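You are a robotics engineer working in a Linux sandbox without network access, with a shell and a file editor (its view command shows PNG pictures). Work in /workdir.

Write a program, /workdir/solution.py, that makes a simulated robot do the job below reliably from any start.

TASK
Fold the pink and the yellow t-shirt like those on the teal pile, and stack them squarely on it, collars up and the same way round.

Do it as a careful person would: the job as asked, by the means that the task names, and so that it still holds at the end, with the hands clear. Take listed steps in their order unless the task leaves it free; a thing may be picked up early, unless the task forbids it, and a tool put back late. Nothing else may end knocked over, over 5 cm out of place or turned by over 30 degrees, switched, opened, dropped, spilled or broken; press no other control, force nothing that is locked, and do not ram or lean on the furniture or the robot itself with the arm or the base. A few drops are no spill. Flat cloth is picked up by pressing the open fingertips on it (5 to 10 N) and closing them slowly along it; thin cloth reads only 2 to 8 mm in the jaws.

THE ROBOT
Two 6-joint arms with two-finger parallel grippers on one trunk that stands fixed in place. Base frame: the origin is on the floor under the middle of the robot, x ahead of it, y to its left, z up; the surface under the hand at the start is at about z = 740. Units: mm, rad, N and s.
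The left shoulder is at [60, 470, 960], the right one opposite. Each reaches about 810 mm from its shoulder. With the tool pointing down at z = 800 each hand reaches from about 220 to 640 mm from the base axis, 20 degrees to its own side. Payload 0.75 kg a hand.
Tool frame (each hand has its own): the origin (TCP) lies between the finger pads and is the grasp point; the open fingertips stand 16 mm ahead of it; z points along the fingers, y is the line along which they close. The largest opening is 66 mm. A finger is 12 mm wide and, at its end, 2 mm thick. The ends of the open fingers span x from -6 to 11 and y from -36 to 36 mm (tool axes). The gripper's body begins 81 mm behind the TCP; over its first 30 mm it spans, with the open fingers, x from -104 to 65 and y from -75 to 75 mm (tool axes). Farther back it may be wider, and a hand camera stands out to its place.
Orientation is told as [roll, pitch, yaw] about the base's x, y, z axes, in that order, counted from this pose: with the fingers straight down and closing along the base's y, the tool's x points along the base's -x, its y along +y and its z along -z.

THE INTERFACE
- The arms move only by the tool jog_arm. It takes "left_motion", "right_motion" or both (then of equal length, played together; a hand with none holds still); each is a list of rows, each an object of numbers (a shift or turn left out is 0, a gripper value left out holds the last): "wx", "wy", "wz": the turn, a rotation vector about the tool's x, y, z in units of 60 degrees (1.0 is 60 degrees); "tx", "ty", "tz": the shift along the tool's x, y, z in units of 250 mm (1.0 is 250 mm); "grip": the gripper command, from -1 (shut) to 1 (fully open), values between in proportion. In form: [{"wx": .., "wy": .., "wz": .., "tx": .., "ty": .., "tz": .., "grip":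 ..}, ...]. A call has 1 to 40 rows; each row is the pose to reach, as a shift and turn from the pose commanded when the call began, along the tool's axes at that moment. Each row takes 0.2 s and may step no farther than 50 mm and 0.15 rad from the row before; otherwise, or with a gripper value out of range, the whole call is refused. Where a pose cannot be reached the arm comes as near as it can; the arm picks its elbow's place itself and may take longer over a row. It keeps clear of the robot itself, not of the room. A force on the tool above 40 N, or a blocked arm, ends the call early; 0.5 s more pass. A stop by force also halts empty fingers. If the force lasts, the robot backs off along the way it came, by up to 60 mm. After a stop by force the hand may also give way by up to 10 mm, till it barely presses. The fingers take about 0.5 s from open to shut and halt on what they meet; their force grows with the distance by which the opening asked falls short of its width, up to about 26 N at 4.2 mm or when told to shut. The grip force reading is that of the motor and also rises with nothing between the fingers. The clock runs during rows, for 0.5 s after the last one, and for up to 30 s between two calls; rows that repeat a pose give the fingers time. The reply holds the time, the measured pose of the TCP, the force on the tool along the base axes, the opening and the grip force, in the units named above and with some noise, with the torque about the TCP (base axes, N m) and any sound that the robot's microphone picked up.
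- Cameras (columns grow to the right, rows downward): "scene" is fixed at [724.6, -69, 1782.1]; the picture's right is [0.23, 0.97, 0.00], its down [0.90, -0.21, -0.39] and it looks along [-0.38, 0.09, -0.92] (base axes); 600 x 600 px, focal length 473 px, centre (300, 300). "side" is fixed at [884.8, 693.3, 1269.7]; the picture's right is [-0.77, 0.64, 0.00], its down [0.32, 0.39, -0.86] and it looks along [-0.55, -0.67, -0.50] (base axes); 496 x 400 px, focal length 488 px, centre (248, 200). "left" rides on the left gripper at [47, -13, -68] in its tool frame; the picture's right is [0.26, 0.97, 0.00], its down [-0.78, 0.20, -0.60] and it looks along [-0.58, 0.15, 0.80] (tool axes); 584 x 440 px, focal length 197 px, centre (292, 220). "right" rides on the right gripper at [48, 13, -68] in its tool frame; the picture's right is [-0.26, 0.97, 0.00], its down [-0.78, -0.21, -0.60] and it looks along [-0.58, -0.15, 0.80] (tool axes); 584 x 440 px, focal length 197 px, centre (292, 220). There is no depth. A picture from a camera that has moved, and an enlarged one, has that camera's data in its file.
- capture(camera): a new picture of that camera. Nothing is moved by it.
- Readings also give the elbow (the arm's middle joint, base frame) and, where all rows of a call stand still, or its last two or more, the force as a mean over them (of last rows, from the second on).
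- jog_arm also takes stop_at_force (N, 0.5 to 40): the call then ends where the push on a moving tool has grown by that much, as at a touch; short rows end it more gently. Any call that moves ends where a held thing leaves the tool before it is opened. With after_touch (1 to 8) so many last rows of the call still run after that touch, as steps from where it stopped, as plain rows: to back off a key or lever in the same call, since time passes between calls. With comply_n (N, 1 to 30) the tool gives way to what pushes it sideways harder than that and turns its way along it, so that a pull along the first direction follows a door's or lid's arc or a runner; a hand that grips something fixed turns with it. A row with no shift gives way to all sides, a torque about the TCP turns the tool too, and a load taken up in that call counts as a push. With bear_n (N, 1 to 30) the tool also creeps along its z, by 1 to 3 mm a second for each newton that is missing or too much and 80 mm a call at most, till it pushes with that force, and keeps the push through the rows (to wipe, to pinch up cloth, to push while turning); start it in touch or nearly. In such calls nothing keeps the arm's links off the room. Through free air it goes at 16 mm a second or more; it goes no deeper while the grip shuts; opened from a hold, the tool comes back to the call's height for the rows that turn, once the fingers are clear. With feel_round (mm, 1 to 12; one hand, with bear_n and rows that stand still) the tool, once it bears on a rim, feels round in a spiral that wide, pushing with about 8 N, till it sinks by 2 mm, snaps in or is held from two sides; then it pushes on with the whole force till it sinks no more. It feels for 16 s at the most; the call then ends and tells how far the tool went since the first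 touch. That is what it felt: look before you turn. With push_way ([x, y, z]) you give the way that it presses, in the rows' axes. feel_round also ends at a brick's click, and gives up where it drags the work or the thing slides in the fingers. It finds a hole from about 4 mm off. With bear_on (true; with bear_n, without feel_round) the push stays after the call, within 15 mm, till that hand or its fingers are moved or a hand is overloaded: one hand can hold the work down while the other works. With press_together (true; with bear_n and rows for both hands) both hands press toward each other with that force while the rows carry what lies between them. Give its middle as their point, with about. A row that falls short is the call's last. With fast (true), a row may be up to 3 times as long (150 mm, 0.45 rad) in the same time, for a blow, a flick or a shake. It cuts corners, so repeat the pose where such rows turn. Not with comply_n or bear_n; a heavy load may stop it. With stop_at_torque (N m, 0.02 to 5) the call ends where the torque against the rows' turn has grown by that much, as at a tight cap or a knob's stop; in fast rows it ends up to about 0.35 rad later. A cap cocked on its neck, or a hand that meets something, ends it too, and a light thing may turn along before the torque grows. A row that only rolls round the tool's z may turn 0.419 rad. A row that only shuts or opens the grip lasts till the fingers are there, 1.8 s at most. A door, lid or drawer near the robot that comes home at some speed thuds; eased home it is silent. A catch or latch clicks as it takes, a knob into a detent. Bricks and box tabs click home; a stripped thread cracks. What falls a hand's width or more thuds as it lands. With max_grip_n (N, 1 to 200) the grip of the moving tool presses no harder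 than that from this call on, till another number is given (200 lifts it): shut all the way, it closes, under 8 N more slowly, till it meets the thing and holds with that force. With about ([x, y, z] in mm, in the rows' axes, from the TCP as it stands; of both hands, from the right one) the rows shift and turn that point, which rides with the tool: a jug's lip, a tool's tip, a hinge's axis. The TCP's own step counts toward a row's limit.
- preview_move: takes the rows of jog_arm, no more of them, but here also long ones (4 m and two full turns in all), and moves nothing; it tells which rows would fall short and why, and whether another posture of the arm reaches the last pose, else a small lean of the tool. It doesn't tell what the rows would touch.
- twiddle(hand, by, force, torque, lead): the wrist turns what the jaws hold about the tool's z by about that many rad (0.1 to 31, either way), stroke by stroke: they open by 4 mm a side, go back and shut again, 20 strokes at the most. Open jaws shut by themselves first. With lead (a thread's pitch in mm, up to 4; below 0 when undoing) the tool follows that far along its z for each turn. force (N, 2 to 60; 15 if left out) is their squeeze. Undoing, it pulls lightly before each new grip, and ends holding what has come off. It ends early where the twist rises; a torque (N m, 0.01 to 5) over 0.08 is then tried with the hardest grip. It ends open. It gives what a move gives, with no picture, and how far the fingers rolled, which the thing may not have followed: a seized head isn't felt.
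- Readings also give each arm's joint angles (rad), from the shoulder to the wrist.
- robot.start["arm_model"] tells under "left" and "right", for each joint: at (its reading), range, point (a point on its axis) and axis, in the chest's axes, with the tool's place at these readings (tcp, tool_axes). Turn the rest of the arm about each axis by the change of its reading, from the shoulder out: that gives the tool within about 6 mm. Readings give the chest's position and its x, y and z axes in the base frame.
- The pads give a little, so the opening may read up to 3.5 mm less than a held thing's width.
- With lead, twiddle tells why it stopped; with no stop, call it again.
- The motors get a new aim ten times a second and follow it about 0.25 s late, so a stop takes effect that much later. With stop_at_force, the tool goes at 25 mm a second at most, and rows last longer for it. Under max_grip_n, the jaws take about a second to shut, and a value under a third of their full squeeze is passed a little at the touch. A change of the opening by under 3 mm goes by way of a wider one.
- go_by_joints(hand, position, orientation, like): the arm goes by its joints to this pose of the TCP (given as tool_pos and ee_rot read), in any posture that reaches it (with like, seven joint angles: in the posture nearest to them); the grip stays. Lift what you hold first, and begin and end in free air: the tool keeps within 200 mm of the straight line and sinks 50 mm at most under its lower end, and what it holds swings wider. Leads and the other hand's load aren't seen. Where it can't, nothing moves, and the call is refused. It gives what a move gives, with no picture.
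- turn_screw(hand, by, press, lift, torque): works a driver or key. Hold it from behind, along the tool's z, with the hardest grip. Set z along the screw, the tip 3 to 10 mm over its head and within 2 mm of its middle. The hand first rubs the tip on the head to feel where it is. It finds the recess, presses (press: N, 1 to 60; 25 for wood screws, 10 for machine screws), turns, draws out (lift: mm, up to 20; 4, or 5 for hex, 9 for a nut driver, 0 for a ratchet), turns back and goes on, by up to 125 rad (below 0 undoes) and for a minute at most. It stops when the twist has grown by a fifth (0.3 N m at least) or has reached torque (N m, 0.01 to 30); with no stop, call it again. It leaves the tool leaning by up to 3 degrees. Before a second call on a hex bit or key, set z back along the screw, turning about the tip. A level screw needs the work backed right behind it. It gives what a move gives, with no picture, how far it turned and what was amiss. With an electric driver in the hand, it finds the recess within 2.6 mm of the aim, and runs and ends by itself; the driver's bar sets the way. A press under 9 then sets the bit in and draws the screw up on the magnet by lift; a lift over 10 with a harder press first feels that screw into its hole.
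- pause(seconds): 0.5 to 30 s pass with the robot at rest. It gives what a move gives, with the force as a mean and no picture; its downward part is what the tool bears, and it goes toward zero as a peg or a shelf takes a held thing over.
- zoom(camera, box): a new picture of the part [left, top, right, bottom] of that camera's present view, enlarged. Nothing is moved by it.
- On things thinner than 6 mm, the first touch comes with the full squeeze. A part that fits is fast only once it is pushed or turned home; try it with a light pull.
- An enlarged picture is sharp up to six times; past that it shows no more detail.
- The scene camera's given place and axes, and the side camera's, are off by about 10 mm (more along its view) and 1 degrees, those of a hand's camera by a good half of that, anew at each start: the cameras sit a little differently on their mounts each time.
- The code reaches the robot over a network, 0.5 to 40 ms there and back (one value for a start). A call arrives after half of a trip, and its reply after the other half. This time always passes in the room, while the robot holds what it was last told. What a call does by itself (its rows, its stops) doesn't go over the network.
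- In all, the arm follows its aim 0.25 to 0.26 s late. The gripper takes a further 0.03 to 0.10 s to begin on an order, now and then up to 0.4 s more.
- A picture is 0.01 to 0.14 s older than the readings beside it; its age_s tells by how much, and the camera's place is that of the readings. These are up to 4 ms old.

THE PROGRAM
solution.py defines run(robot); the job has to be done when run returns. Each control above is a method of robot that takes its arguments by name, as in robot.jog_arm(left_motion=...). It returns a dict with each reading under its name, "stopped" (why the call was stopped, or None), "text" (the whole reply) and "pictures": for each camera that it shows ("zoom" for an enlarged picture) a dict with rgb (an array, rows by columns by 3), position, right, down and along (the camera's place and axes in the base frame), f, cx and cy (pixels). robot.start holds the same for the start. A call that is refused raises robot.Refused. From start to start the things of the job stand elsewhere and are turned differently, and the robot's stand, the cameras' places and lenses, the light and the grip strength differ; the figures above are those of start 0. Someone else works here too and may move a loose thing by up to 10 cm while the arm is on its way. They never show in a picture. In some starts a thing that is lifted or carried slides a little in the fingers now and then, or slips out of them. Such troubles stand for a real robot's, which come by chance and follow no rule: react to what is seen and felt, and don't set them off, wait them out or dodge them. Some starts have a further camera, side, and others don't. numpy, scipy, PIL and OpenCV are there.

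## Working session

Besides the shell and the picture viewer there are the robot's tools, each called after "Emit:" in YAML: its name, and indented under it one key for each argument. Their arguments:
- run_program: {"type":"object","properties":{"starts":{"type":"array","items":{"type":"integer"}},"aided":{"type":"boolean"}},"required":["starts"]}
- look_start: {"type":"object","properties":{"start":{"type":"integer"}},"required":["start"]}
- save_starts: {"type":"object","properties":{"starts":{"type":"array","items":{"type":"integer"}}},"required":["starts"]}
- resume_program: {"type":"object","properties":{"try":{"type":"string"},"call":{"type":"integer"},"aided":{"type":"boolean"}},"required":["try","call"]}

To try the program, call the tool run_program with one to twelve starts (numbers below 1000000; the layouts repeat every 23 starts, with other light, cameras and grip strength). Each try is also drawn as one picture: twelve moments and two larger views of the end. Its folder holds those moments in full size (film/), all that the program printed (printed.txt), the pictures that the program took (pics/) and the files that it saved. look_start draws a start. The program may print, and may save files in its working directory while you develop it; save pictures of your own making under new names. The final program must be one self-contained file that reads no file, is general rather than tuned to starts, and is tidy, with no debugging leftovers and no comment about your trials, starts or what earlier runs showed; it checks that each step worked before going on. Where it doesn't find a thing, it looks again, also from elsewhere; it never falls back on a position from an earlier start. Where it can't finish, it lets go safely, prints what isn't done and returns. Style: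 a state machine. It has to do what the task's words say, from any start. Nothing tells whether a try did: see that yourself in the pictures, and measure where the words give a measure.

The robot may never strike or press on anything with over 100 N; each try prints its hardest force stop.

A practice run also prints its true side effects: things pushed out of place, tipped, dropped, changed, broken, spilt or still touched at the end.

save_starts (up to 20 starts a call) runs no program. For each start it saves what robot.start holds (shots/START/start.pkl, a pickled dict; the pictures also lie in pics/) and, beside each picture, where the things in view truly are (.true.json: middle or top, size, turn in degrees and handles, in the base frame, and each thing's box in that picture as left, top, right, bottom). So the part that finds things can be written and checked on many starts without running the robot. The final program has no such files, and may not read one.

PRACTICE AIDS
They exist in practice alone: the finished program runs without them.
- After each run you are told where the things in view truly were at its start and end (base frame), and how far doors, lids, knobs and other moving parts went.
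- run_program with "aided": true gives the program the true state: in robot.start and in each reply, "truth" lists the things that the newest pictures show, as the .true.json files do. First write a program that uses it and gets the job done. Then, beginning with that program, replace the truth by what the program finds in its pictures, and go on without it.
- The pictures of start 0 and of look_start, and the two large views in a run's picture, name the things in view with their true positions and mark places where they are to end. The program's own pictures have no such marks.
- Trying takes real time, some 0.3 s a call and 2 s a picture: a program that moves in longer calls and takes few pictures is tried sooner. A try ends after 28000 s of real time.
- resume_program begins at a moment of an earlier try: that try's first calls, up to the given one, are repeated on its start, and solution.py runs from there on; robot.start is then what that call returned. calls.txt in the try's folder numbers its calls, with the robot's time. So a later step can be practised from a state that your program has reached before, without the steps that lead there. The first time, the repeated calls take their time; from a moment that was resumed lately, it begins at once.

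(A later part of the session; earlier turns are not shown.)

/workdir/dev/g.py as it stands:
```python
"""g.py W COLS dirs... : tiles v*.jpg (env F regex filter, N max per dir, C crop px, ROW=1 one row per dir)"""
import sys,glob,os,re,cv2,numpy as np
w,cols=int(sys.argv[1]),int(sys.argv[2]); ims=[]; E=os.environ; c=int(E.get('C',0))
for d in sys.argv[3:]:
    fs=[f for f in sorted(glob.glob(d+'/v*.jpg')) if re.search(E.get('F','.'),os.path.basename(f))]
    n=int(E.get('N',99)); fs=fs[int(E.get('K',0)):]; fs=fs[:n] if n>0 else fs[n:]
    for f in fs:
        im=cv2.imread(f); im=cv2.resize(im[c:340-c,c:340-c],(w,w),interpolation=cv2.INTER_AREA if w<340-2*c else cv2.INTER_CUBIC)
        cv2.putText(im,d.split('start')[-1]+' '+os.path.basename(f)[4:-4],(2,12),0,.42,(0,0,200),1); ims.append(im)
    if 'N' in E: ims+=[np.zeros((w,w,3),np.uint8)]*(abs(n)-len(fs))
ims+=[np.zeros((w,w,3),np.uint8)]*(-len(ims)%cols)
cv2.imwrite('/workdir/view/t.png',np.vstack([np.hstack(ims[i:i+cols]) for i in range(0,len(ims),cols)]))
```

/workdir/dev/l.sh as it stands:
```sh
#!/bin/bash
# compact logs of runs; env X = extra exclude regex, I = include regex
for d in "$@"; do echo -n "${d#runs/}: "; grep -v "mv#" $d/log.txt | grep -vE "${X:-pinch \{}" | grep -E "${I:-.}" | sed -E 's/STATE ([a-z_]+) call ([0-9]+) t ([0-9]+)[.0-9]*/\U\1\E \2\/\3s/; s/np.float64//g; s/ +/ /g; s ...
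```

Emit:
run_program:
  starts: [15,8,3,1,22,20,16,19]

```text
start 15: the program crashed; ended at 0 s after 0 calls; force stops 0; side effects: none; picture: runs/052_start15/film.png
truly, at the start (base frame, mm): pink t-shirt middle [441.0, 371.0, 766.0], its own corners (two of the hem, then the upper outer ends) [[460.0, 367.0, 741.0], [418.0, 419.0, 741.0], [392.0, 452.0, 745.0], [516.0, 306.0, 741.0]], the middle of its top edge [426.0, 485.0, 741.0], 24% lying open; yellow t-shirt middle [434.0, -359.0, 766.0], its own corners (two of the hem, then the upper outer ends) [[421.0, -346.0, 741.0], [427.0, -413.0, 741.0], [432.0, -454.0, 745.0], [406.0, -264.0, 741.0]], the middle of its top edge [386.0, -463.0, 741.0], 24% lying open
truly, at the end (base frame, mm): pink t-shirt middle [441.0, 371.0, 766.0], its own corners (two of the hem, then the upper outer ends) [[460.0, 367.0, 741.0], [418.0, 419.0, 741.0], [392.0, 452.0, 745.0], [516.0, 306.0, 741.0]], the middle of its top edge [426.0, 485.0, 741.0], 24% lying open; yellow t-shirt middle [434.0, -359.0, 766.0], its own corners (two of the hem, then the upper outer ends) [[421.0, -346.0, 741.0], [427.0, -413.0, 741.0], [432.0, -454.0, 745.0], [406.0, -264.0, 741.0]], the middle of its top edge [386.0, -463.0, 741.0], 24% lying open
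Traceback (most recent call last):
  File "solution.py", line 1006, in run
    job.run(getattr(job, SETUP(job) or state)); log('END', r.t)
    ~~~~~~~^^^^^^^^^^^^^^^^^^^^^^^^^^^^^^^^^^^
  File "solution.py", line 552, in run
    state, failures = state(), 0
                      ~~~~~^^
  File "solution.py", line 975, in g
    r = s.arms.robot; G['state'] = name; log(f'STATE {name} call {r.n} t {r.t}' + (f' span {s.shirt.span:.0f}' if name in ('walk','spread') else f' edge {s.edge:.0f}' if name=='make_room' else ''))
                                         ~~~^^^^^^^^^^^^^^^^^^^^^^^^^^^^^^^^^^^^^^^^^^^^^^^^^^^^^^^^^^^^^^^^^^^^^^^^^^^^^^^^^^^^^^^^^^^^^^^^^^^^^^^^^^^^^^^^^^^^^^^^^^^^^^^^^^^^^^^^^^^^^^^^^^^^^^^^^
  File "solution.py", line 922, in log
    with open('log.txt', 'a') as f: print(*a, file=f)
                                    ~~~~~^^^^^^^^^^^^
TypeError: log() got an unexpected keyword argument 'file'

During handling of the above exception, another exception occurred:

Traceback (most recent call last):
  File "solution.py", line 1008, in run
    log(traceback.format_exc()); print('EXC', e)
    ~~~^^^^^^^^^^^^^^^^^^^^^^^^
  File "solution.py", line 922, in log
    with open('log.txt', 'a') as f: print(*a, file=f)
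                                    ~~~~~^^^^^^^^^^^^
TypeError: log() got an unexpected keyword argument 'file'

start 8: the program crashed; ended at 0 s after 0 calls; force stops 0; side effects: none; picture: runs/052_start8/film.png
truly, at the start (base frame, mm): pink t-shirt middle [318.0, 405.0, 766.0], its own corners (two of the hem, then the upper outer ends) [[334.0, 395.0, 741.0], [314.0, 458.0, 741.0], [301.0, 498.0, 745.0], [366.0, 318.0, 741.0]], the middle of its top edge [344.0, 517.0, 741.0], 24% lying open; yellow t-shirt middle [283.0, -391.0, 766.0], its own corners (two of the hem, then the upper outer ends) [[271.0, -377.0, 741.0], [271.0, -444.0, 741.0], [271.0, -486.0, 745.0], [264.0, -294.0, 741.0]], the middle of its top edge [224.0, -490.0, 741.0], 24% lying open; laundry basket middle [670.0, 550.0, 775.0], turned -85.0 degrees
truly, at the end (base frame, mm): pink t-shirt middle [318.0, 405.0, 766.0], its own corners (two of the hem, then the upper outer ends) [[334.0, 395.0, 741.0], [314.0, 458.0, 741.0], [301.0, 498.0, 745.0], [366.0, 318.0, 741.0]], the middle of its top edge [344.0, 517.0, 741.0], 24% lying open; yellow t-shirt middle [283.0, -391.0, 766.0], its own corners (two of the hem, then the upper outer ends) [[271.0, -377.0, 741.0], [271.0, -444.0, 741.0], [271.0, -486.0, 745.0], [264.0, -294.0, 741.0]], the middle of its top edge [224.0, -490.0, 741.0], 24% lying open; laundry basket middle [670.0, 550.0, 775.0], turned -85.0 degrees
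Traceback (most recent call last):
  File "solution.py", line 1006, in run
    job.run(getattr(job, SETUP(job) or state)); log('END', r.t)
    ~~~~~~~^^^^^^^^^^^^^^^^^^^^^^^^^^^^^^^^^^^
  File "solution.py", line 552, in run
    state, failures = state(), 0
                      ~~~~~^^
  File "solution.py", line 975, in g
    r = s.arms.robot; G['state'] = name; log(f'STATE {name} call {r.n} t {r.t}' + (f' span {s.shirt.span:.0f}' if name in ('walk','spread') else f' edge {s.edge:.0f}' if name=='make_room' else ''))
                                         ~~~^^^^^^^^^^^^^^^^^^^^^^^^^^^^^^^^^^^^^^^^^^^^^^^^^^^^^^^^^^^^^^^^^^^^^^^^^^^^^^^^^^^^^^^^^^^^^^^^^^^^^^^^^^^^^^^^^^^^^^^^^^^^^^^^^^^^^^^^^^^^^^^^^^^^^^^^^
  File "solution.py", line 922, in log
    with open('log.txt', 'a') as f: print(*a, file=f)
                                    ~~~~~^^^^^^^^^^^^
TypeError: log() got an unexpected keyword argument 'file'

During handling of the above exception, another exception occurred:

Traceback (most recent call last):
  File "solution.py", line 1008, in run
    log(traceback.format_exc()); print('EXC', e)
    ~~~^^^^^^^^^^^^^^^^^^^^^^^^
  File "solution.py", line 922, in log
    with open('log.txt', 'a') as f: print(*a, file=f)
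                                    ~~~~~^^^^^^^^^^^^
TypeError: log() got an unexpected keyword argument 'file'

start 3: the program crashed; ended at 0 s after 0 calls; force stops 0; side effects: none; picture: runs/052_start3/film.png
truly, at the start (base frame, mm): pink t-shirt middle [630.0, 354.0, 766.0], its own corners (two of the hem, then the upper outer ends) [[646.0, 345.0, 741.0], [621.0, 407.0, 741.0], [605.0, 446.0, 745.0], [684.0, 271.0, 741.0]], the middle of its top edge [647.0, 468.0, 741.0], 24% lying open; yellow t-shirt middle [550.0, -397.0, 766.0], its own corners (two of the hem, then the upper outer ends) [[535.0, -386.0, 741.0], [550.0, -451.0, 741.0], [561.0, -492.0, 745.0], [508.0, -307.0, 741.0]], the middle of its top edge [516.0, -507.0, 741.0], 24% lying open
truly, at the end (base frame, mm): pink t-shirt middle [630.0, 354.0, 766.0], its own corners (two of the hem, then the upper outer ends) [[646.0, 345.0, 741.0], [621.0, 407.0, 741.0], [605.0, 446.0, 745.0], [684.0, 271.0, 741.0]], the middle of its top edge [647.0, 468.0, 741.0], 24% lying open; yellow t-shirt middle [550.0, -397.0, 766.0], its own corners (two of the hem, then the upper outer ends) [[535.0, -386.0, 741.0], [550.0, -451.0, 741.0], [561.0, -492.0, 745.0], [508.0, -307.0, 741.0]], the middle of its top edge [516.0, -507.0, 741.0], 24% lying open
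Traceback (most recent call last):
  File "solution.py", line 1006, in run
    job.run(getattr(job, SETUP(job) or state)); log('END', r.t)
    ~~~~~~~^^^^^^^^^^^^^^^^^^^^^^^^^^^^^^^^^^^
  File "solution.py", line 552, in run
    state, failures = state(), 0
                      ~~~~~^^
  File "solution.py", line 975, in g
    r = s.arms.robot; G['state'] = name; log(f'STATE {name} call {r.n} t {r.t}' + (f' span {s.shirt.span:.0f}' if name in ('walk','spread') else f' edge {s.edge:.0f}' if name=='make_room' else ''))
                                         ~~~^^^^^^^^^^^^^^^^^^^^^^^^^^^^^^^^^^^^^^^^^^^^^^^^^^^^^^^^^^^^^^^^^^^^^^^^^^^^^^^^^^^^^^^^^^^^^^^^^^^^^^^^^^^^^^^^^^^^^^^^^^^^^^^^^^^^^^^^^^^^^^^^^^^^^^^^^
  File "solution.py", line 922, in log
    with open('log.txt', 'a') as f: print(*a, file=f)
                                    ~~~~~^^^^^^^^^^^^
TypeError: log() got an unexpected keyword argument 'file'

During handling of the above exception, another exception occurred:

Traceback (most recent call last):
  File "solution.py", line 1008, in run
    log(traceback.format_exc()); print('EXC', e)
    ~~~^^^^^^^^^^^^^^^^^^^^^^^^
  File "solution.py", line 922, in log
    with open('log.txt', 'a') as f: print(*a, file=f)
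                                    ~~~~~^^^^^^^^^^^^
TypeError: log() got an unexpected keyword argument 'file'

start 1: the program crashed; ended at 0 s after 0 calls; force stops 0; side effects: none; picture: runs/052_start1/film.png
truly, at the start (base frame, mm): pink t-shirt middle [484.0, 434.0, 766.0], its own corners (two of the hem, then the upper outer ends) [[498.0, 422.0, 741.0], [487.0, 488.0, 741.0], [480.0, 529.0, 745.0], [519.0, 342.0, 741.0]], the middle of its top edge [525.0, 542.0, 741.0], 24% lying open; yellow t-shirt middle [427.0, -356.0, 766.0], its own corners (two of the hem, then the upper outer ends) [[413.0, -344.0, 741.0], [424.0, -410.0, 741.0], [431.0, -451.0, 745.0], [392.0, -264.0, 741.0]], the middle of its top edge [386.0, -464.0, 741.0], 24% lying open
truly, at the end (base frame, mm): pink t-shirt middle [484.0, 434.0, 766.0], its own corners (two of the hem, then the upper outer ends) [[498.0, 422.0, 741.0], [487.0, 488.0, 741.0], [480.0, 529.0, 745.0], [519.0, 342.0, 741.0]], the middle of its top edge [525.0, 542.0, 741.0], 24% lying open; yellow t-shirt middle [427.0, -356.0, 766.0], its own corners (two of the hem, then the upper outer ends) [[413.0, -344.0, 741.0], [424.0, -410.0, 741.0], [431.0, -451.0, 745.0], [392.0, -264.0, 741.0]], the middle of its top edge [386.0, -464.0, 741.0], 24% lying open
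Traceback (most recent call last):
  File "solution.py", line 1006, in run
    job.run(getattr(job, SETUP(job) or state)); log('END', r.t)
    ~~~~~~~^^^^^^^^^^^^^^^^^^^^^^^^^^^^^^^^^^^
  File "solution.py", line 552, in run
    state, failures = state(), 0
                      ~~~~~^^
  File "solution.py", line 975, in g
    r = s.arms.robot; G['state'] = name; log(f'STATE {name} call {r.n} t {r.t}' + (f' span {s.shirt.span:.0f}' if name in ('walk','spread') else f' edge {s.edge:.0f}' if name=='make_room' else ''))
                                         ~~~^^^^^^^^^^^^^^^^^^^^^^^^^^^^^^^^^^^^^^^^^^^^^^^^^^^^^^^^^^^^^^^^^^^^^^^^^^^^^^^^^^^^^^^^^^^^^^^^^^^^^^^^^^^^^^^^^^^^^^^^^^^^^^^^^^^^^^^^^^^^^^^^^^^^^^^^^
  File "solution.py", line 922, in log
    with open('log.txt', 'a') as f: print(*a, file=f)
                                    ~~~~~^^^^^^^^^^^^
TypeError: log() got an unexpected keyword argument 'file'

During handling of the above exception, another exception occurred:

Traceback (most recent call last):
  File "solution.py", line 1008, in run
    log(traceback.format_exc()); print('EXC', e)
    ~~~^^^^^^^^^^^^^^^^^^^^^^^^
  File "solution.py", line 922, in log
    with open('log.txt', 'a') as f: print(*a, file=f)
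                                    ~~~~~^^^^^^^^^^^^
TypeError: log() got an unexpected keyword argument 'file'

start 22: the program crashed; ended at 0 s after 0 calls; force stops 0; side effects: none; picture: runs/052_start22/film.png
truly, at the start (base frame, mm): pink t-shirt middle [328.0, 230.0, 766.0], its own corners (two of the hem, then the upper outer ends) [[346.0, 229.0, 741.0], [297.0, 274.0, 741.0], [266.0, 302.0, 745.0], [412.0, 177.0, 741.0]], the middle of its top edge [295.0, 340.0, 741.0], 24% lying open; yellow t-shirt middle [285.0, -540.0, 766.0], its own corners (two of the hem, then the upper outer ends) [[272.0, -527.0, 741.0], [278.0, -593.0, 741.0], [282.0, -635.0, 745.0], [257.0, -445.0, 741.0]], the middle of its top edge [236.0, -644.0, 741.0], 24% lying open
truly, at the end (base frame, mm): pink t-shirt middle [328.0, 230.0, 766.0], its own corners (two of the hem, then the upper outer ends) [[346.0, 229.0, 741.0], [297.0, 274.0, 741.0], [266.0, 302.0, 745.0], [412.0, 177.0, 741.0]], the middle of its top edge [295.0, 340.0, 741.0], 24% lying open; yellow t-shirt middle [285.0, -540.0, 766.0], its own corners (two of the hem, then the upper outer ends) [[272.0, -527.0, 741.0], [278.0, -593.0, 741.0], [282.0, -635.0, 745.0], [257.0, -445.0, 741.0]], the middle of its top edge [236.0, -644.0, 741.0], 24% lying open
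Traceback (most recent call last):
  File "solution.py", line 1006, in run
    job.run(getattr(job, SETUP(job) or state)); log('END', r.t)
    ~~~~~~~^^^^^^^^^^^^^^^^^^^^^^^^^^^^^^^^^^^
  File "solution.py", line 552, in run
    state, failures = state(), 0
                      ~~~~~^^
  File "solution.py", line 975, in g
    r = s.arms.robot; G['state'] = name; log(f'STATE {name} call {r.n} t {r.t}' + (f' span {s.shirt.span:.0f}' if name in ('walk','spread') else f' edge {s.edge:.0f}' if name=='make_room' else ''))
                                         ~~~^^^^^^^^^^^^^^^^^^^^^^^^^^^^^^^^^^^^^^^^^^^^^^^^^^^^^^^^^^^^^^^^^^^^^^^^^^^^^^^^^^^^^^^^^^^^^^^^^^^^^^^^^^^^^^^^^^^^^^^^^^^^^^^^^^^^^^^^^^^^^^^^^^^^^^^^^
  File "solution.py", line 922, in log
    with open('log.txt', 'a') as f: print(*a, file=f)
                                    ~~~~~^^^^^^^^^^^^
TypeError: log() got an unexpected keyword argument 'file'

During handling of the above exception, another exception occurred:

Traceback (most recent call last):
  File "solution.py", line 1008, in run
    log(traceback.format_exc()); print('EXC', e)
    ~~~^^^^^^^^^^^^^^^^^^^^^^^^
  File "solution.py", line 922, in log
    with open('log.txt', 'a') as f: print(*a, file=f)
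                                    ~~~~~^^^^^^^^^^^^
TypeError: log() got an unexpected keyword argument 'file'

start 20: the program crashed; ended at 0 s after 0 calls; force stops 0; side effects: none; picture: runs/052_start20/film.png
truly, at the start (base frame, mm): pink t-shirt middle [625.0, 449.0, 766.0], its own corners (two of the hem, then the upper outer ends) [[644.0, 444.0, 741.0], [605.0, 498.0, 741.0], [581.0, 533.0, 745.0], [697.0, 380.0, 741.0]], the middle of its top edge [616.0, 563.0, 741.0], 24% lying open; yellow t-shirt middle [601.0, -428.0, 766.0], its own corners (two of the hem, then the upper outer ends) [[586.0, -416.0, 741.0], [599.0, -482.0, 741.0], [608.0, -523.0, 745.0], [563.0, -337.0, 741.0]], the middle of its top edge [563.0, -537.0, 741.0], 24% lying open
truly, at the end (base frame, mm): pink t-shirt middle [625.0, 449.0, 766.0], its own corners (two of the hem, then the upper outer ends) [[644.0, 444.0, 741.0], [605.0, 498.0, 741.0], [581.0, 533.0, 745.0], [697.0, 380.0, 741.0]], the middle of its top edge [616.0, 563.0, 741.0], 24% lying open; yellow t-shirt middle [601.0, -428.0, 766.0], its own corners (two of the hem, then the upper outer ends) [[586.0, -416.0, 741.0], [599.0, -482.0, 741.0], [608.0, -523.0, 745.0], [563.0, -337.0, 741.0]], the middle of its top edge [563.0, -537.0, 741.0], 24% lying open
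Traceback (most recent call last):
  File "solution.py", line 1006, in run
    job.run(getattr(job, SETUP(job) or state)); log('END', r.t)
    ~~~~~~~^^^^^^^^^^^^^^^^^^^^^^^^^^^^^^^^^^^
  File "solution.py", line 552, in run
    state, failures = state(), 0
                      ~~~~~^^
  File "solution.py", line 975, in g
    r = s.arms.robot; G['state'] = name; log(f'STATE {name} call {r.n} t {r.t}' + (f' span {s.shirt.span:.0f}' if name in ('walk','spread') else f' edge {s.edge:.0f}' if name=='make_room' else ''))
                                         ~~~^^^^^^^^^^^^^^^^^^^^^^^^^^^^^^^^^^^^^^^^^^^^^^^^^^^^^^^^^^^^^^^^^^^^^^^^^^^^^^^^^^^^^^^^^^^^^^^^^^^^^^^^^^^^^^^^^^^^^^^^^^^^^^^^^^^^^^^^^^^^^^^^^^^^^^^^^
  File "solution.py", line 922, in log
    with open('log.txt', 'a') as f: print(*a, file=f)
                                    ~~~~~^^^^^^^^^^^^
TypeError: log() got an unexpected keyword argument 'file'

During handling of the above exception, another exception occurred:

Traceback (most recent call last):
  File "solution.py", line 1008, in run
    log(traceback.format_exc()); print('EXC', e)
    ~~~^^^^^^^^^^^^^^^^^^^^^^^^
  File "solution.py", line 922, in log
    with open('log.txt', 'a') as f: print(*a, file=f)
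                                    ~~~~~^^^^^^^^^^^^
TypeError: log() got an unexpected keyword argument 'file'

start 16: the program crashed; ended at 0 s after 0 calls; force stops 0; side effects: none; picture: runs/052_start16/film.png
truly, at the start (base frame, mm): pink t-shirt middle [376.0, 415.0, 766.0], its own corners (two of the hem, then the upper outer ends) [[394.0, 409.0, 741.0], [358.0, 466.0, 741.0], [335.0, 501.0, 745.0], [443.0, 343.0, 741.0]], the middle of its top edge [373.0, 530.0, 741.0], 24% lying open; yellow t-shirt middle [312.0, -302.0, 766.0], its own corners (two of the hem, then the upper outer ends) [[295.0, -292.0, 741.0], [319.0, -355.0, 741.0], [334.0, -394.0, 745.0], [260.0, -217.0, 741.0]], the middle of its top edge [292.0, -415.0, 741.0], 24% lying open
truly, at the end (base frame, mm): pink t-shirt middle [376.0, 415.0, 766.0], its own corners (two of the hem, then the upper outer ends) [[394.0, 409.0, 741.0], [358.0, 466.0, 741.0], [335.0, 501.0, 745.0], [443.0, 343.0, 741.0]], the middle of its top edge [373.0, 530.0, 741.0], 24% lying open; yellow t-shirt middle [312.0, -302.0, 766.0], its own corners (two of the hem, then the upper outer ends) [[295.0, -292.0, 741.0], [319.0, -355.0, 741.0], [334.0, -394.0, 745.0], [260.0, -217.0, 741.0]], the middle of its top edge [292.0, -415.0, 741.0], 24% lying open
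Traceback (most recent call last):
  File "solution.py", line 1006, in run
    job.run(getattr(job, SETUP(job) or state)); log('END', r.t)
    ~~~~~~~^^^^^^^^^^^^^^^^^^^^^^^^^^^^^^^^^^^
  File "solution.py", line 552, in run
    state, failures = state(), 0
                      ~~~~~^^
  File "solution.py", line 975, in g
    r = s.arms.robot; G['state'] = name; log(f'STATE {name} call {r.n} t {r.t}' + (f' span {s.shirt.span:.0f}' if name in ('walk','spread') else f' edge {s.edge:.0f}' if name=='make_room' else ''))
                                         ~~~^^^^^^^^^^^^^^^^^^^^^^^^^^^^^^^^^^^^^^^^^^^^^^^^^^^^^^^^^^^^^^^^^^^^^^^^^^^^^^^^^^^^^^^^^^^^^^^^^^^^^^^^^^^^^^^^^^^^^^^^^^^^^^^^^^^^^^^^^^^^^^^^^^^^^^^^^
  File "solution.py", line 922, in log
    with open('log.txt', 'a') as f: print(*a, file=f)
                                    ~~~~~^^^^^^^^^^^^
TypeError: log() got an unexpected keyword argument 'file'

During handling of the above exception, another exception occurred:

Traceback (most recent call last):
  File "solution.py", line 1008, in run
    log(traceback.format_exc()); print('EXC', e)
    ~~~^^^^^^^^^^^^^^^^^^^^^^^^
  File "solution.py", line 922, in log
    with open('log.txt', 'a') as f: print(*a, file=f)
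                                    ~~~~~^^^^^^^^^^^^
TypeError: log() got an unexpected keyword argument 'file'

start 19: the program crashed; ended at 0 s after 0 calls; force stops 0; side effects: none; picture: runs/052_start19/film.png
truly, at the start (base frame, mm): pink t-shirt middle [571.0, 234.0, 766.0], its own corners (two of the hem, then the upper outer ends) [[589.0, 231.0, 741.0], [544.0, 280.0, 741.0], [515.0, 311.0, 745.0], [651.0, 176.0, 741.0]], the middle of its top edge [546.0, 346.0, 741.0], 24% lying open; yellow t-shirt middle [467.0, -435.0, 766.0], its own corners (two of the hem, then the upper outer ends) [[456.0, -421.0, 741.0], [454.0, -487.0, 741.0], [454.0, -530.0, 745.0], [450.0, -338.0, 741.0]], the middle of its top edge [407.0, -533.0, 741.0], 24% lying open
truly, at the end (base frame, mm): pink t-shirt middle [571.0, 234.0, 766.0], its own corners (two of the hem, then the upper outer ends) [[589.0, 231.0, 741.0], [544.0, 280.0, 741.0], [515.0, 311.0, 745.0], [651.0, 176.0, 741.0]], the middle of its top edge [546.0, 346.0, 741.0], 24% lying open; yellow t-shirt middle [467.0, -435.0, 766.0], its own corners (two of the hem, then the upper outer ends) [[456.0, -421.0, 741.0], [454.0, -487.0, 741.0], [454.0, -530.0, 745.0], [450.0, -338.0, 741.0]], the middle of its top edge [407.0, -533.0, 741.0], 24% lying open
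Traceback (most recent call last):
  File "solution.py", line 1006, in run
    job.run(getattr(job, SETUP(job) or state)); log('END', r.t)
    ~~~~~~~^^^^^^^^^^^^^^^^^^^^^^^^^^^^^^^^^^^
  File "solution.py", line 552, in run
    state, failures = state(), 0
                      ~~~~~^^
  File "solution.py", line 975, in g
    r = s.arms.robot; G['state'] = name; log(f'STATE {name} call {r.n} t {r.t}' + (f' span {s.shirt.span:.0f}' if name in ('walk','spread') else f' edge {s.edge:.0f}' if name=='make_room' else ''))
                                         ~~~^^^^^^^^^^^^^^^^^^^^^^^^^^^^^^^^^^^^^^^^^^^^^^^^^^^^^^^^^^^^^^^^^^^^^^^^^^^^^^^^^^^^^^^^^^^^^^^^^^^^^^^^^^^^^^^^^^^^^^^^^^^^^^^^^^^^^^^^^^^^^^^^^^^^^^^^^
  File "solution.py", line 922, in log
    with open('log.txt', 'a') as f: print(*a, file=f)
                                    ~~~~~^^^^^^^^^^^^
TypeError: log() got an unexpected keyword argument 'file'

During handling of the above exception, another exception occurred:

Traceback (most recent call last):
  File "solution.py", line 1008, in run
    log(traceback.format_exc()); print('EXC', e)
    ~~~^^^^^^^^^^^^^^^^^^^^^^^^
  File "solution.py", line 922, in log
    with open('log.txt', 'a') as f: print(*a, file=f)
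                                    ~~~~~^^^^^^^^^^^^
TypeError: log() got an unexpected keyword argument 'file'
```

```bash
cd /workdir; dev/l.sh runs/052*; F='trail|walk|first' N=4 python3 dev/g.py 225 8 runs/052*
```

```text
052_start1: 
052_start15: 
052_start16: 
052_start19: 
052_start20: 
052_start22: 
052_start3: 
052_start8: 
```

View /workdir/view/t.png

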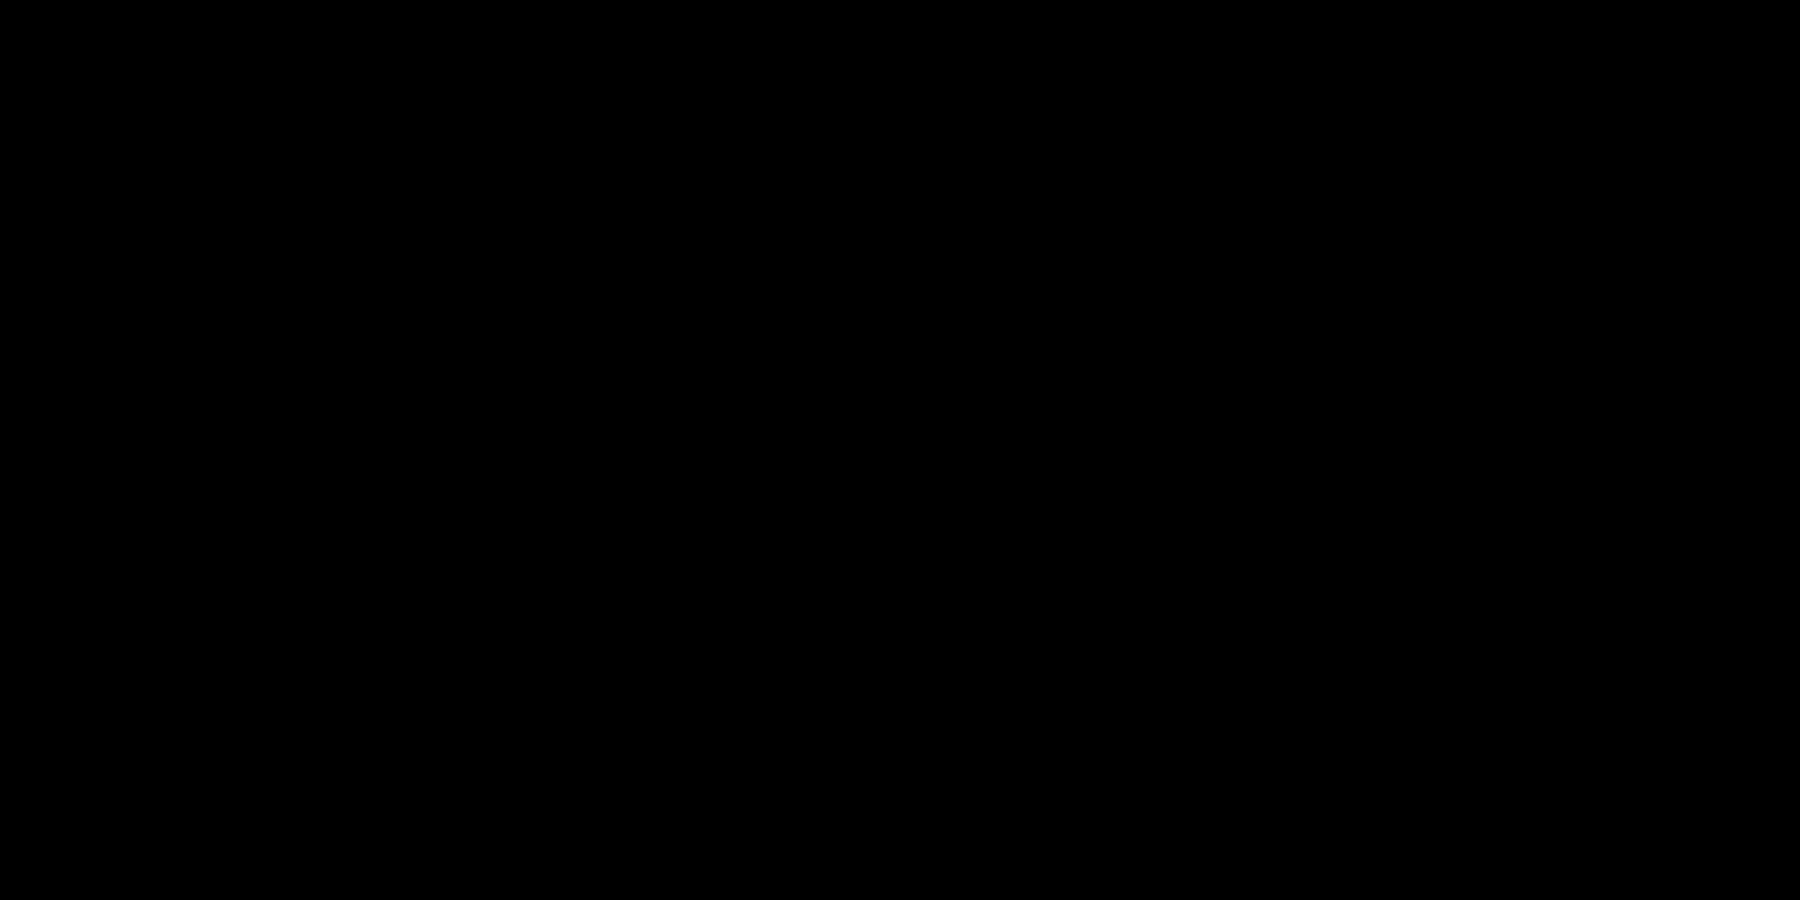

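```bash
cd /workdir && cat dev/shim.py && cat dev/b.sh dev/h1.py dev/l.sh && wc src/*.py
```

```text
# ===== dev shim
import pickle, glob, time, traceback, functools
np.set_printoptions(precision=0, suppress=True, linewidth=200)
def log(*a):
    with open('log.txt', 'a') as f: print(*a, file=f)
class Proxy:
    def __init__(s, r): s.r, s.n, s.start, s.Refused, s.t, s.truth = r, 0, r.start, r.Refused, 0, None
    def __getattr__(s, k):
        def f(**kw):
            o = getattr(s.r, k)(**kw); s.n += 1; s.t = o.get('t', s.t); s.truth = o.get('truth') or s.truth; return o
        return f
G = {'state': '', 'hist': [], 'k': 0}
def _wrap(cls, name, after):
    f = getattr(cls, name)
    @functools.wraps(f)
    def g(s, *a, **k):
        o = f(s, *a, **k); after(s, o, *a, **k); return o
    setattr(cls, name, g)
_move = Arms.move
def move(s, *legs):
    try: _move(s, *legs)
    finally:
        L = s.reply; ex = [l for l in L['text'].split('\n') if not l.startswith(('t:', 'left_', 'right_', 'chest')) and 'joints allow' not in l]
        log(f"  mv#{s.robot.n} t{L['t']}", *[f"{h[0]}:{s.measured(h).tip-vec(0,0,740)} e{s.measured(h).tcp-s.aim[h].tcp} Fz{L[h+'_contact_force'][2]:.0f} w{L[h+'_gripper_width']}" for h in HANDS], L['stopped'] or '', (ex, [L[h+'_joint angles'] for h in HANDS]) if ex else '')
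Arms.move = move
def _save(s, o, picture, colour, height):
    G['view'] = (picture, height, s.offset, o)
_wrap(Eyes, 'patch', _save)
def _look(s, o, colour, height=4.):
    if o is None: return
    G['k'] += 1; G['name'] = f"v{G['k']:02d}_{s.robot.n}_{G['state']}"; p, h, off, _ = G['view']
    G['im'] = from_above(p, h, off)[..., ::-1].copy(); G['mid'] = (o.outline.min(0) + o.outline.max(0)) / 2; _flush()
    pickle.dump(dict(picture={k: v for k, v in p.items() if k != 'rgb'}, png=cv2.imencode('.png', p['rgb'])[1], height=h, offset=off, tone=s.tone, brightness=s.brightness, colour=colour), open(G['name'] + '.pkl', 'wb'))
def _flush():
    r, c = cells(G['mid']); im = np.pad(G['im'], ((170, 170), (170, 170), (0, 0)))
    cv2.imwrite(G['name'] + '.jpg', im[r:r + 340, c:c + 340].transpose(1, 0, 2)[::-1, ::-1])
def _px(p): return tuple(int(v) for v in cells(p)[::-1])
def _poly(P): cv2.polylines(G['im'], [np.array([_px(p) for p in P])], True, (255, 0, 0), 1); _flush()
_wrap(Eyes, 'look', _look)
def _fs(s, o):
    log('  fit', o[0].point(213, 0), f'{o[0].angle:.0f} match {o[1]:.2f} area {s.area:.0f} print {s.print_share(o[0], (75, 215), (-25, 60)):.3f} near', [round(s.extent(o[0], 1, d)[0]) for d in (70, 220, 380)])
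    _poly([o[0].point(b, a) for a, b in HALF_SHIRT])
_wrap(Patch, 'flat_shirt', _fs)
def _bx(s, o, a):
    log('  box', o.frame.origin, f'{o.frame.angle:.0f} {o.length:.0f}x{o.width:.0f} ext', np.ptp(o.frame.local(s.outline), axis=0)); _poly([o.frame.point(i * o.length / 2, j * o.width / 2) for i, j in ((1, 1), (1, -1), (-1, -1), (-1, 1))])
_wrap(Patch, 'box', _bx)
_wrap(Eyes, 'pile', lambda s, o, *a: o and (log('  pile', o.origin, round(o.angle, 1)), _poly([o.point(i * 106, j * 90) for i, j in ((1, 1), (1, -1), (-1, -1), (-1, 1))])))
_wrap(Eyes, 'fingertip', lambda s, o, p, pose: log('  tip', None if o is None else pose.tip[:2] - o, f'z {pose.tip[2]-740:.1f}'))
_pinch = Job.pinch
def pinch(s, patch, wishes, *a, **k):
    for w in wishes.values(): cv2.circle(G['im'], _px(w[0]), 4, (255, 0, 0), -1)
    _flush(); log('  pinch', {h: w[0] for h, w in wishes.items()}); return _pinch(s, patch, wishes, *a, **k)
Job.pinch = pinch
def _state(name):
    f = getattr(Job, name)
    @functools.wraps(f)
    def g(s):
        r = s.arms.robot; G['state'] = name; log(f'STATE {name} call {r.n} t {r.t}' + (f' span {s.shirt.span:.0f}' if name in ('walk','spread') else f' edge {s.edge:.0f}' if name=='make_room' else ''))
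        d = {k: v for k, v in vars(s).items() if k not in ('arms', 'eyes')}
        G['hist'].append(dict(n=r.n, t=s.arms.reply['t'], k=G['k'], state=name, job=enc(d), aim=enc(s.arms.aim), eyes={k: v for k, v in vars(s.eyes).items() if k not in ('robot', 'whole')}, pos=[s.arms.reply[h + '_tool_pos'] for h in HANDS]))
        pickle.dump(G['hist'], open('state.pkl', 'wb'))
        if STOP(s, name): return None
        return f(s)
    setattr(Job, name, g)
def enc(o):
    if isinstance(o, Shirt): return ('@Shirt', enc(vars(o)))
    if isinstance(o, (Pose, Frame, Box)): return ('@' + type(o).__name__, [enc(v) for v in o])
    if type(o) is dict: return {k: enc(v) for k, v in o.items()}
    return [enc(v) for v in o] if type(o) is list else o
def dec(o):
    if type(o) is tuple and isinstance(o[0], str) and o[0][0] == '@':
        if o[0] != '@Shirt': return globals()[o[0][1:]](*dec(o[1]))
        s = Shirt(''); vars(s).update(dec(o[1])); return s
    if type(o) is dict: return {k: dec(v) for k, v in o.items()}
    return [dec(v) for v in o] if type(o) is list else o
STOP = lambda job, name: False
SETUP = lambda job: None
def run(robot):
    try:
        for n, f in list(vars(Job).items()):
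            if callable(f) and f.__code__.co_argcount == 1 and n not in ('put_down', 'bundle_x', 'report') and not n.startswith('_'): _state(n)
        r = Proxy(robot); resumed = 'left_tool_pos' not in r.start or r.start['t'] > 1
        if resumed: r.start = {**robot.pause(seconds=.5), 'pictures': robot.capture(camera='scene')['pictures']}
        job = Job(r); state = 'survey'
        if resumed:
            H = [h for f in sorted(glob.glob('/workdir/runs/*/state.pkl')) for h in pickle.load(open(f, 'rb'))]
            h = min(H, key=lambda h: round(abs(h['t'] + .6 - r.start['t']) + norm(np.array(h['pos']) - [r.start[k + '_tool_pos'] for k in HANDS]).sum(), 1))
            vars(job).update(dec(h['job'])); job.arms.aim = dec(h['aim']); vars(job.eyes).update(h['eyes']); state = h['state']; r.n = h['n'] + 2; G['k'] = h['k']
        job.run(getattr(job, SETUP(job) or state)); log('END', r.t)
    except Exception as e:
        log(traceback.format_exc()); print('EXC', e)
print = log
_wrap(Arms, 'add_trim', lambda s, o, h, t: log('  trim', h, np.degrees(Rotation.from_matrix(t).as_rotvec())))
_wrap(Job, 'level_fingers', lambda s, o, f: log('  floor', {h: round(v, 1) for h, v in s.floor.items()}))
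#!/bin/bash
# build dev solution: src + shim + stdin
cd /workdir; cat src/a_motion.py src/b_vision.py src/c_job.py dev/shim.py - > solution.py; python3 -m py_compile solution.py
def STOP(job,name):
    if name=='make_room' and not G.get('rev') and int(job.edge)%2: job.unfolded.reverse()
    G['rev']=name!='survey'
    return name=='first_side' and job.see().flat_shirt() or job.arms.robot.t>90
#!/bin/bash
# compact logs of runs; env X = extra exclude regex, I = include regex
for d in "$@"; do echo -n "${d#runs/}: "; grep -v "mv#" $d/log.txt | grep -vE "${X:-pinch \{}" | grep -E "${I:-.}" | sed -E 's/STATE ([a-z_]+) call ([0-9]+) t ([0-9]+)[.0-9]*/\U\1\E \2\/\3s/; s/np.float64//g; s/ +/ /g; s/\. / /g; s/\.\]/]/g' | cut -c1-${W:-130} | tr '\n' ';'; echo; done
  265  1358 10903 src/a_motion.py
  250  1326 11757 src/b_vision.py
  400  2448 21208 src/c_job.py
  915  5132 43868 total
```

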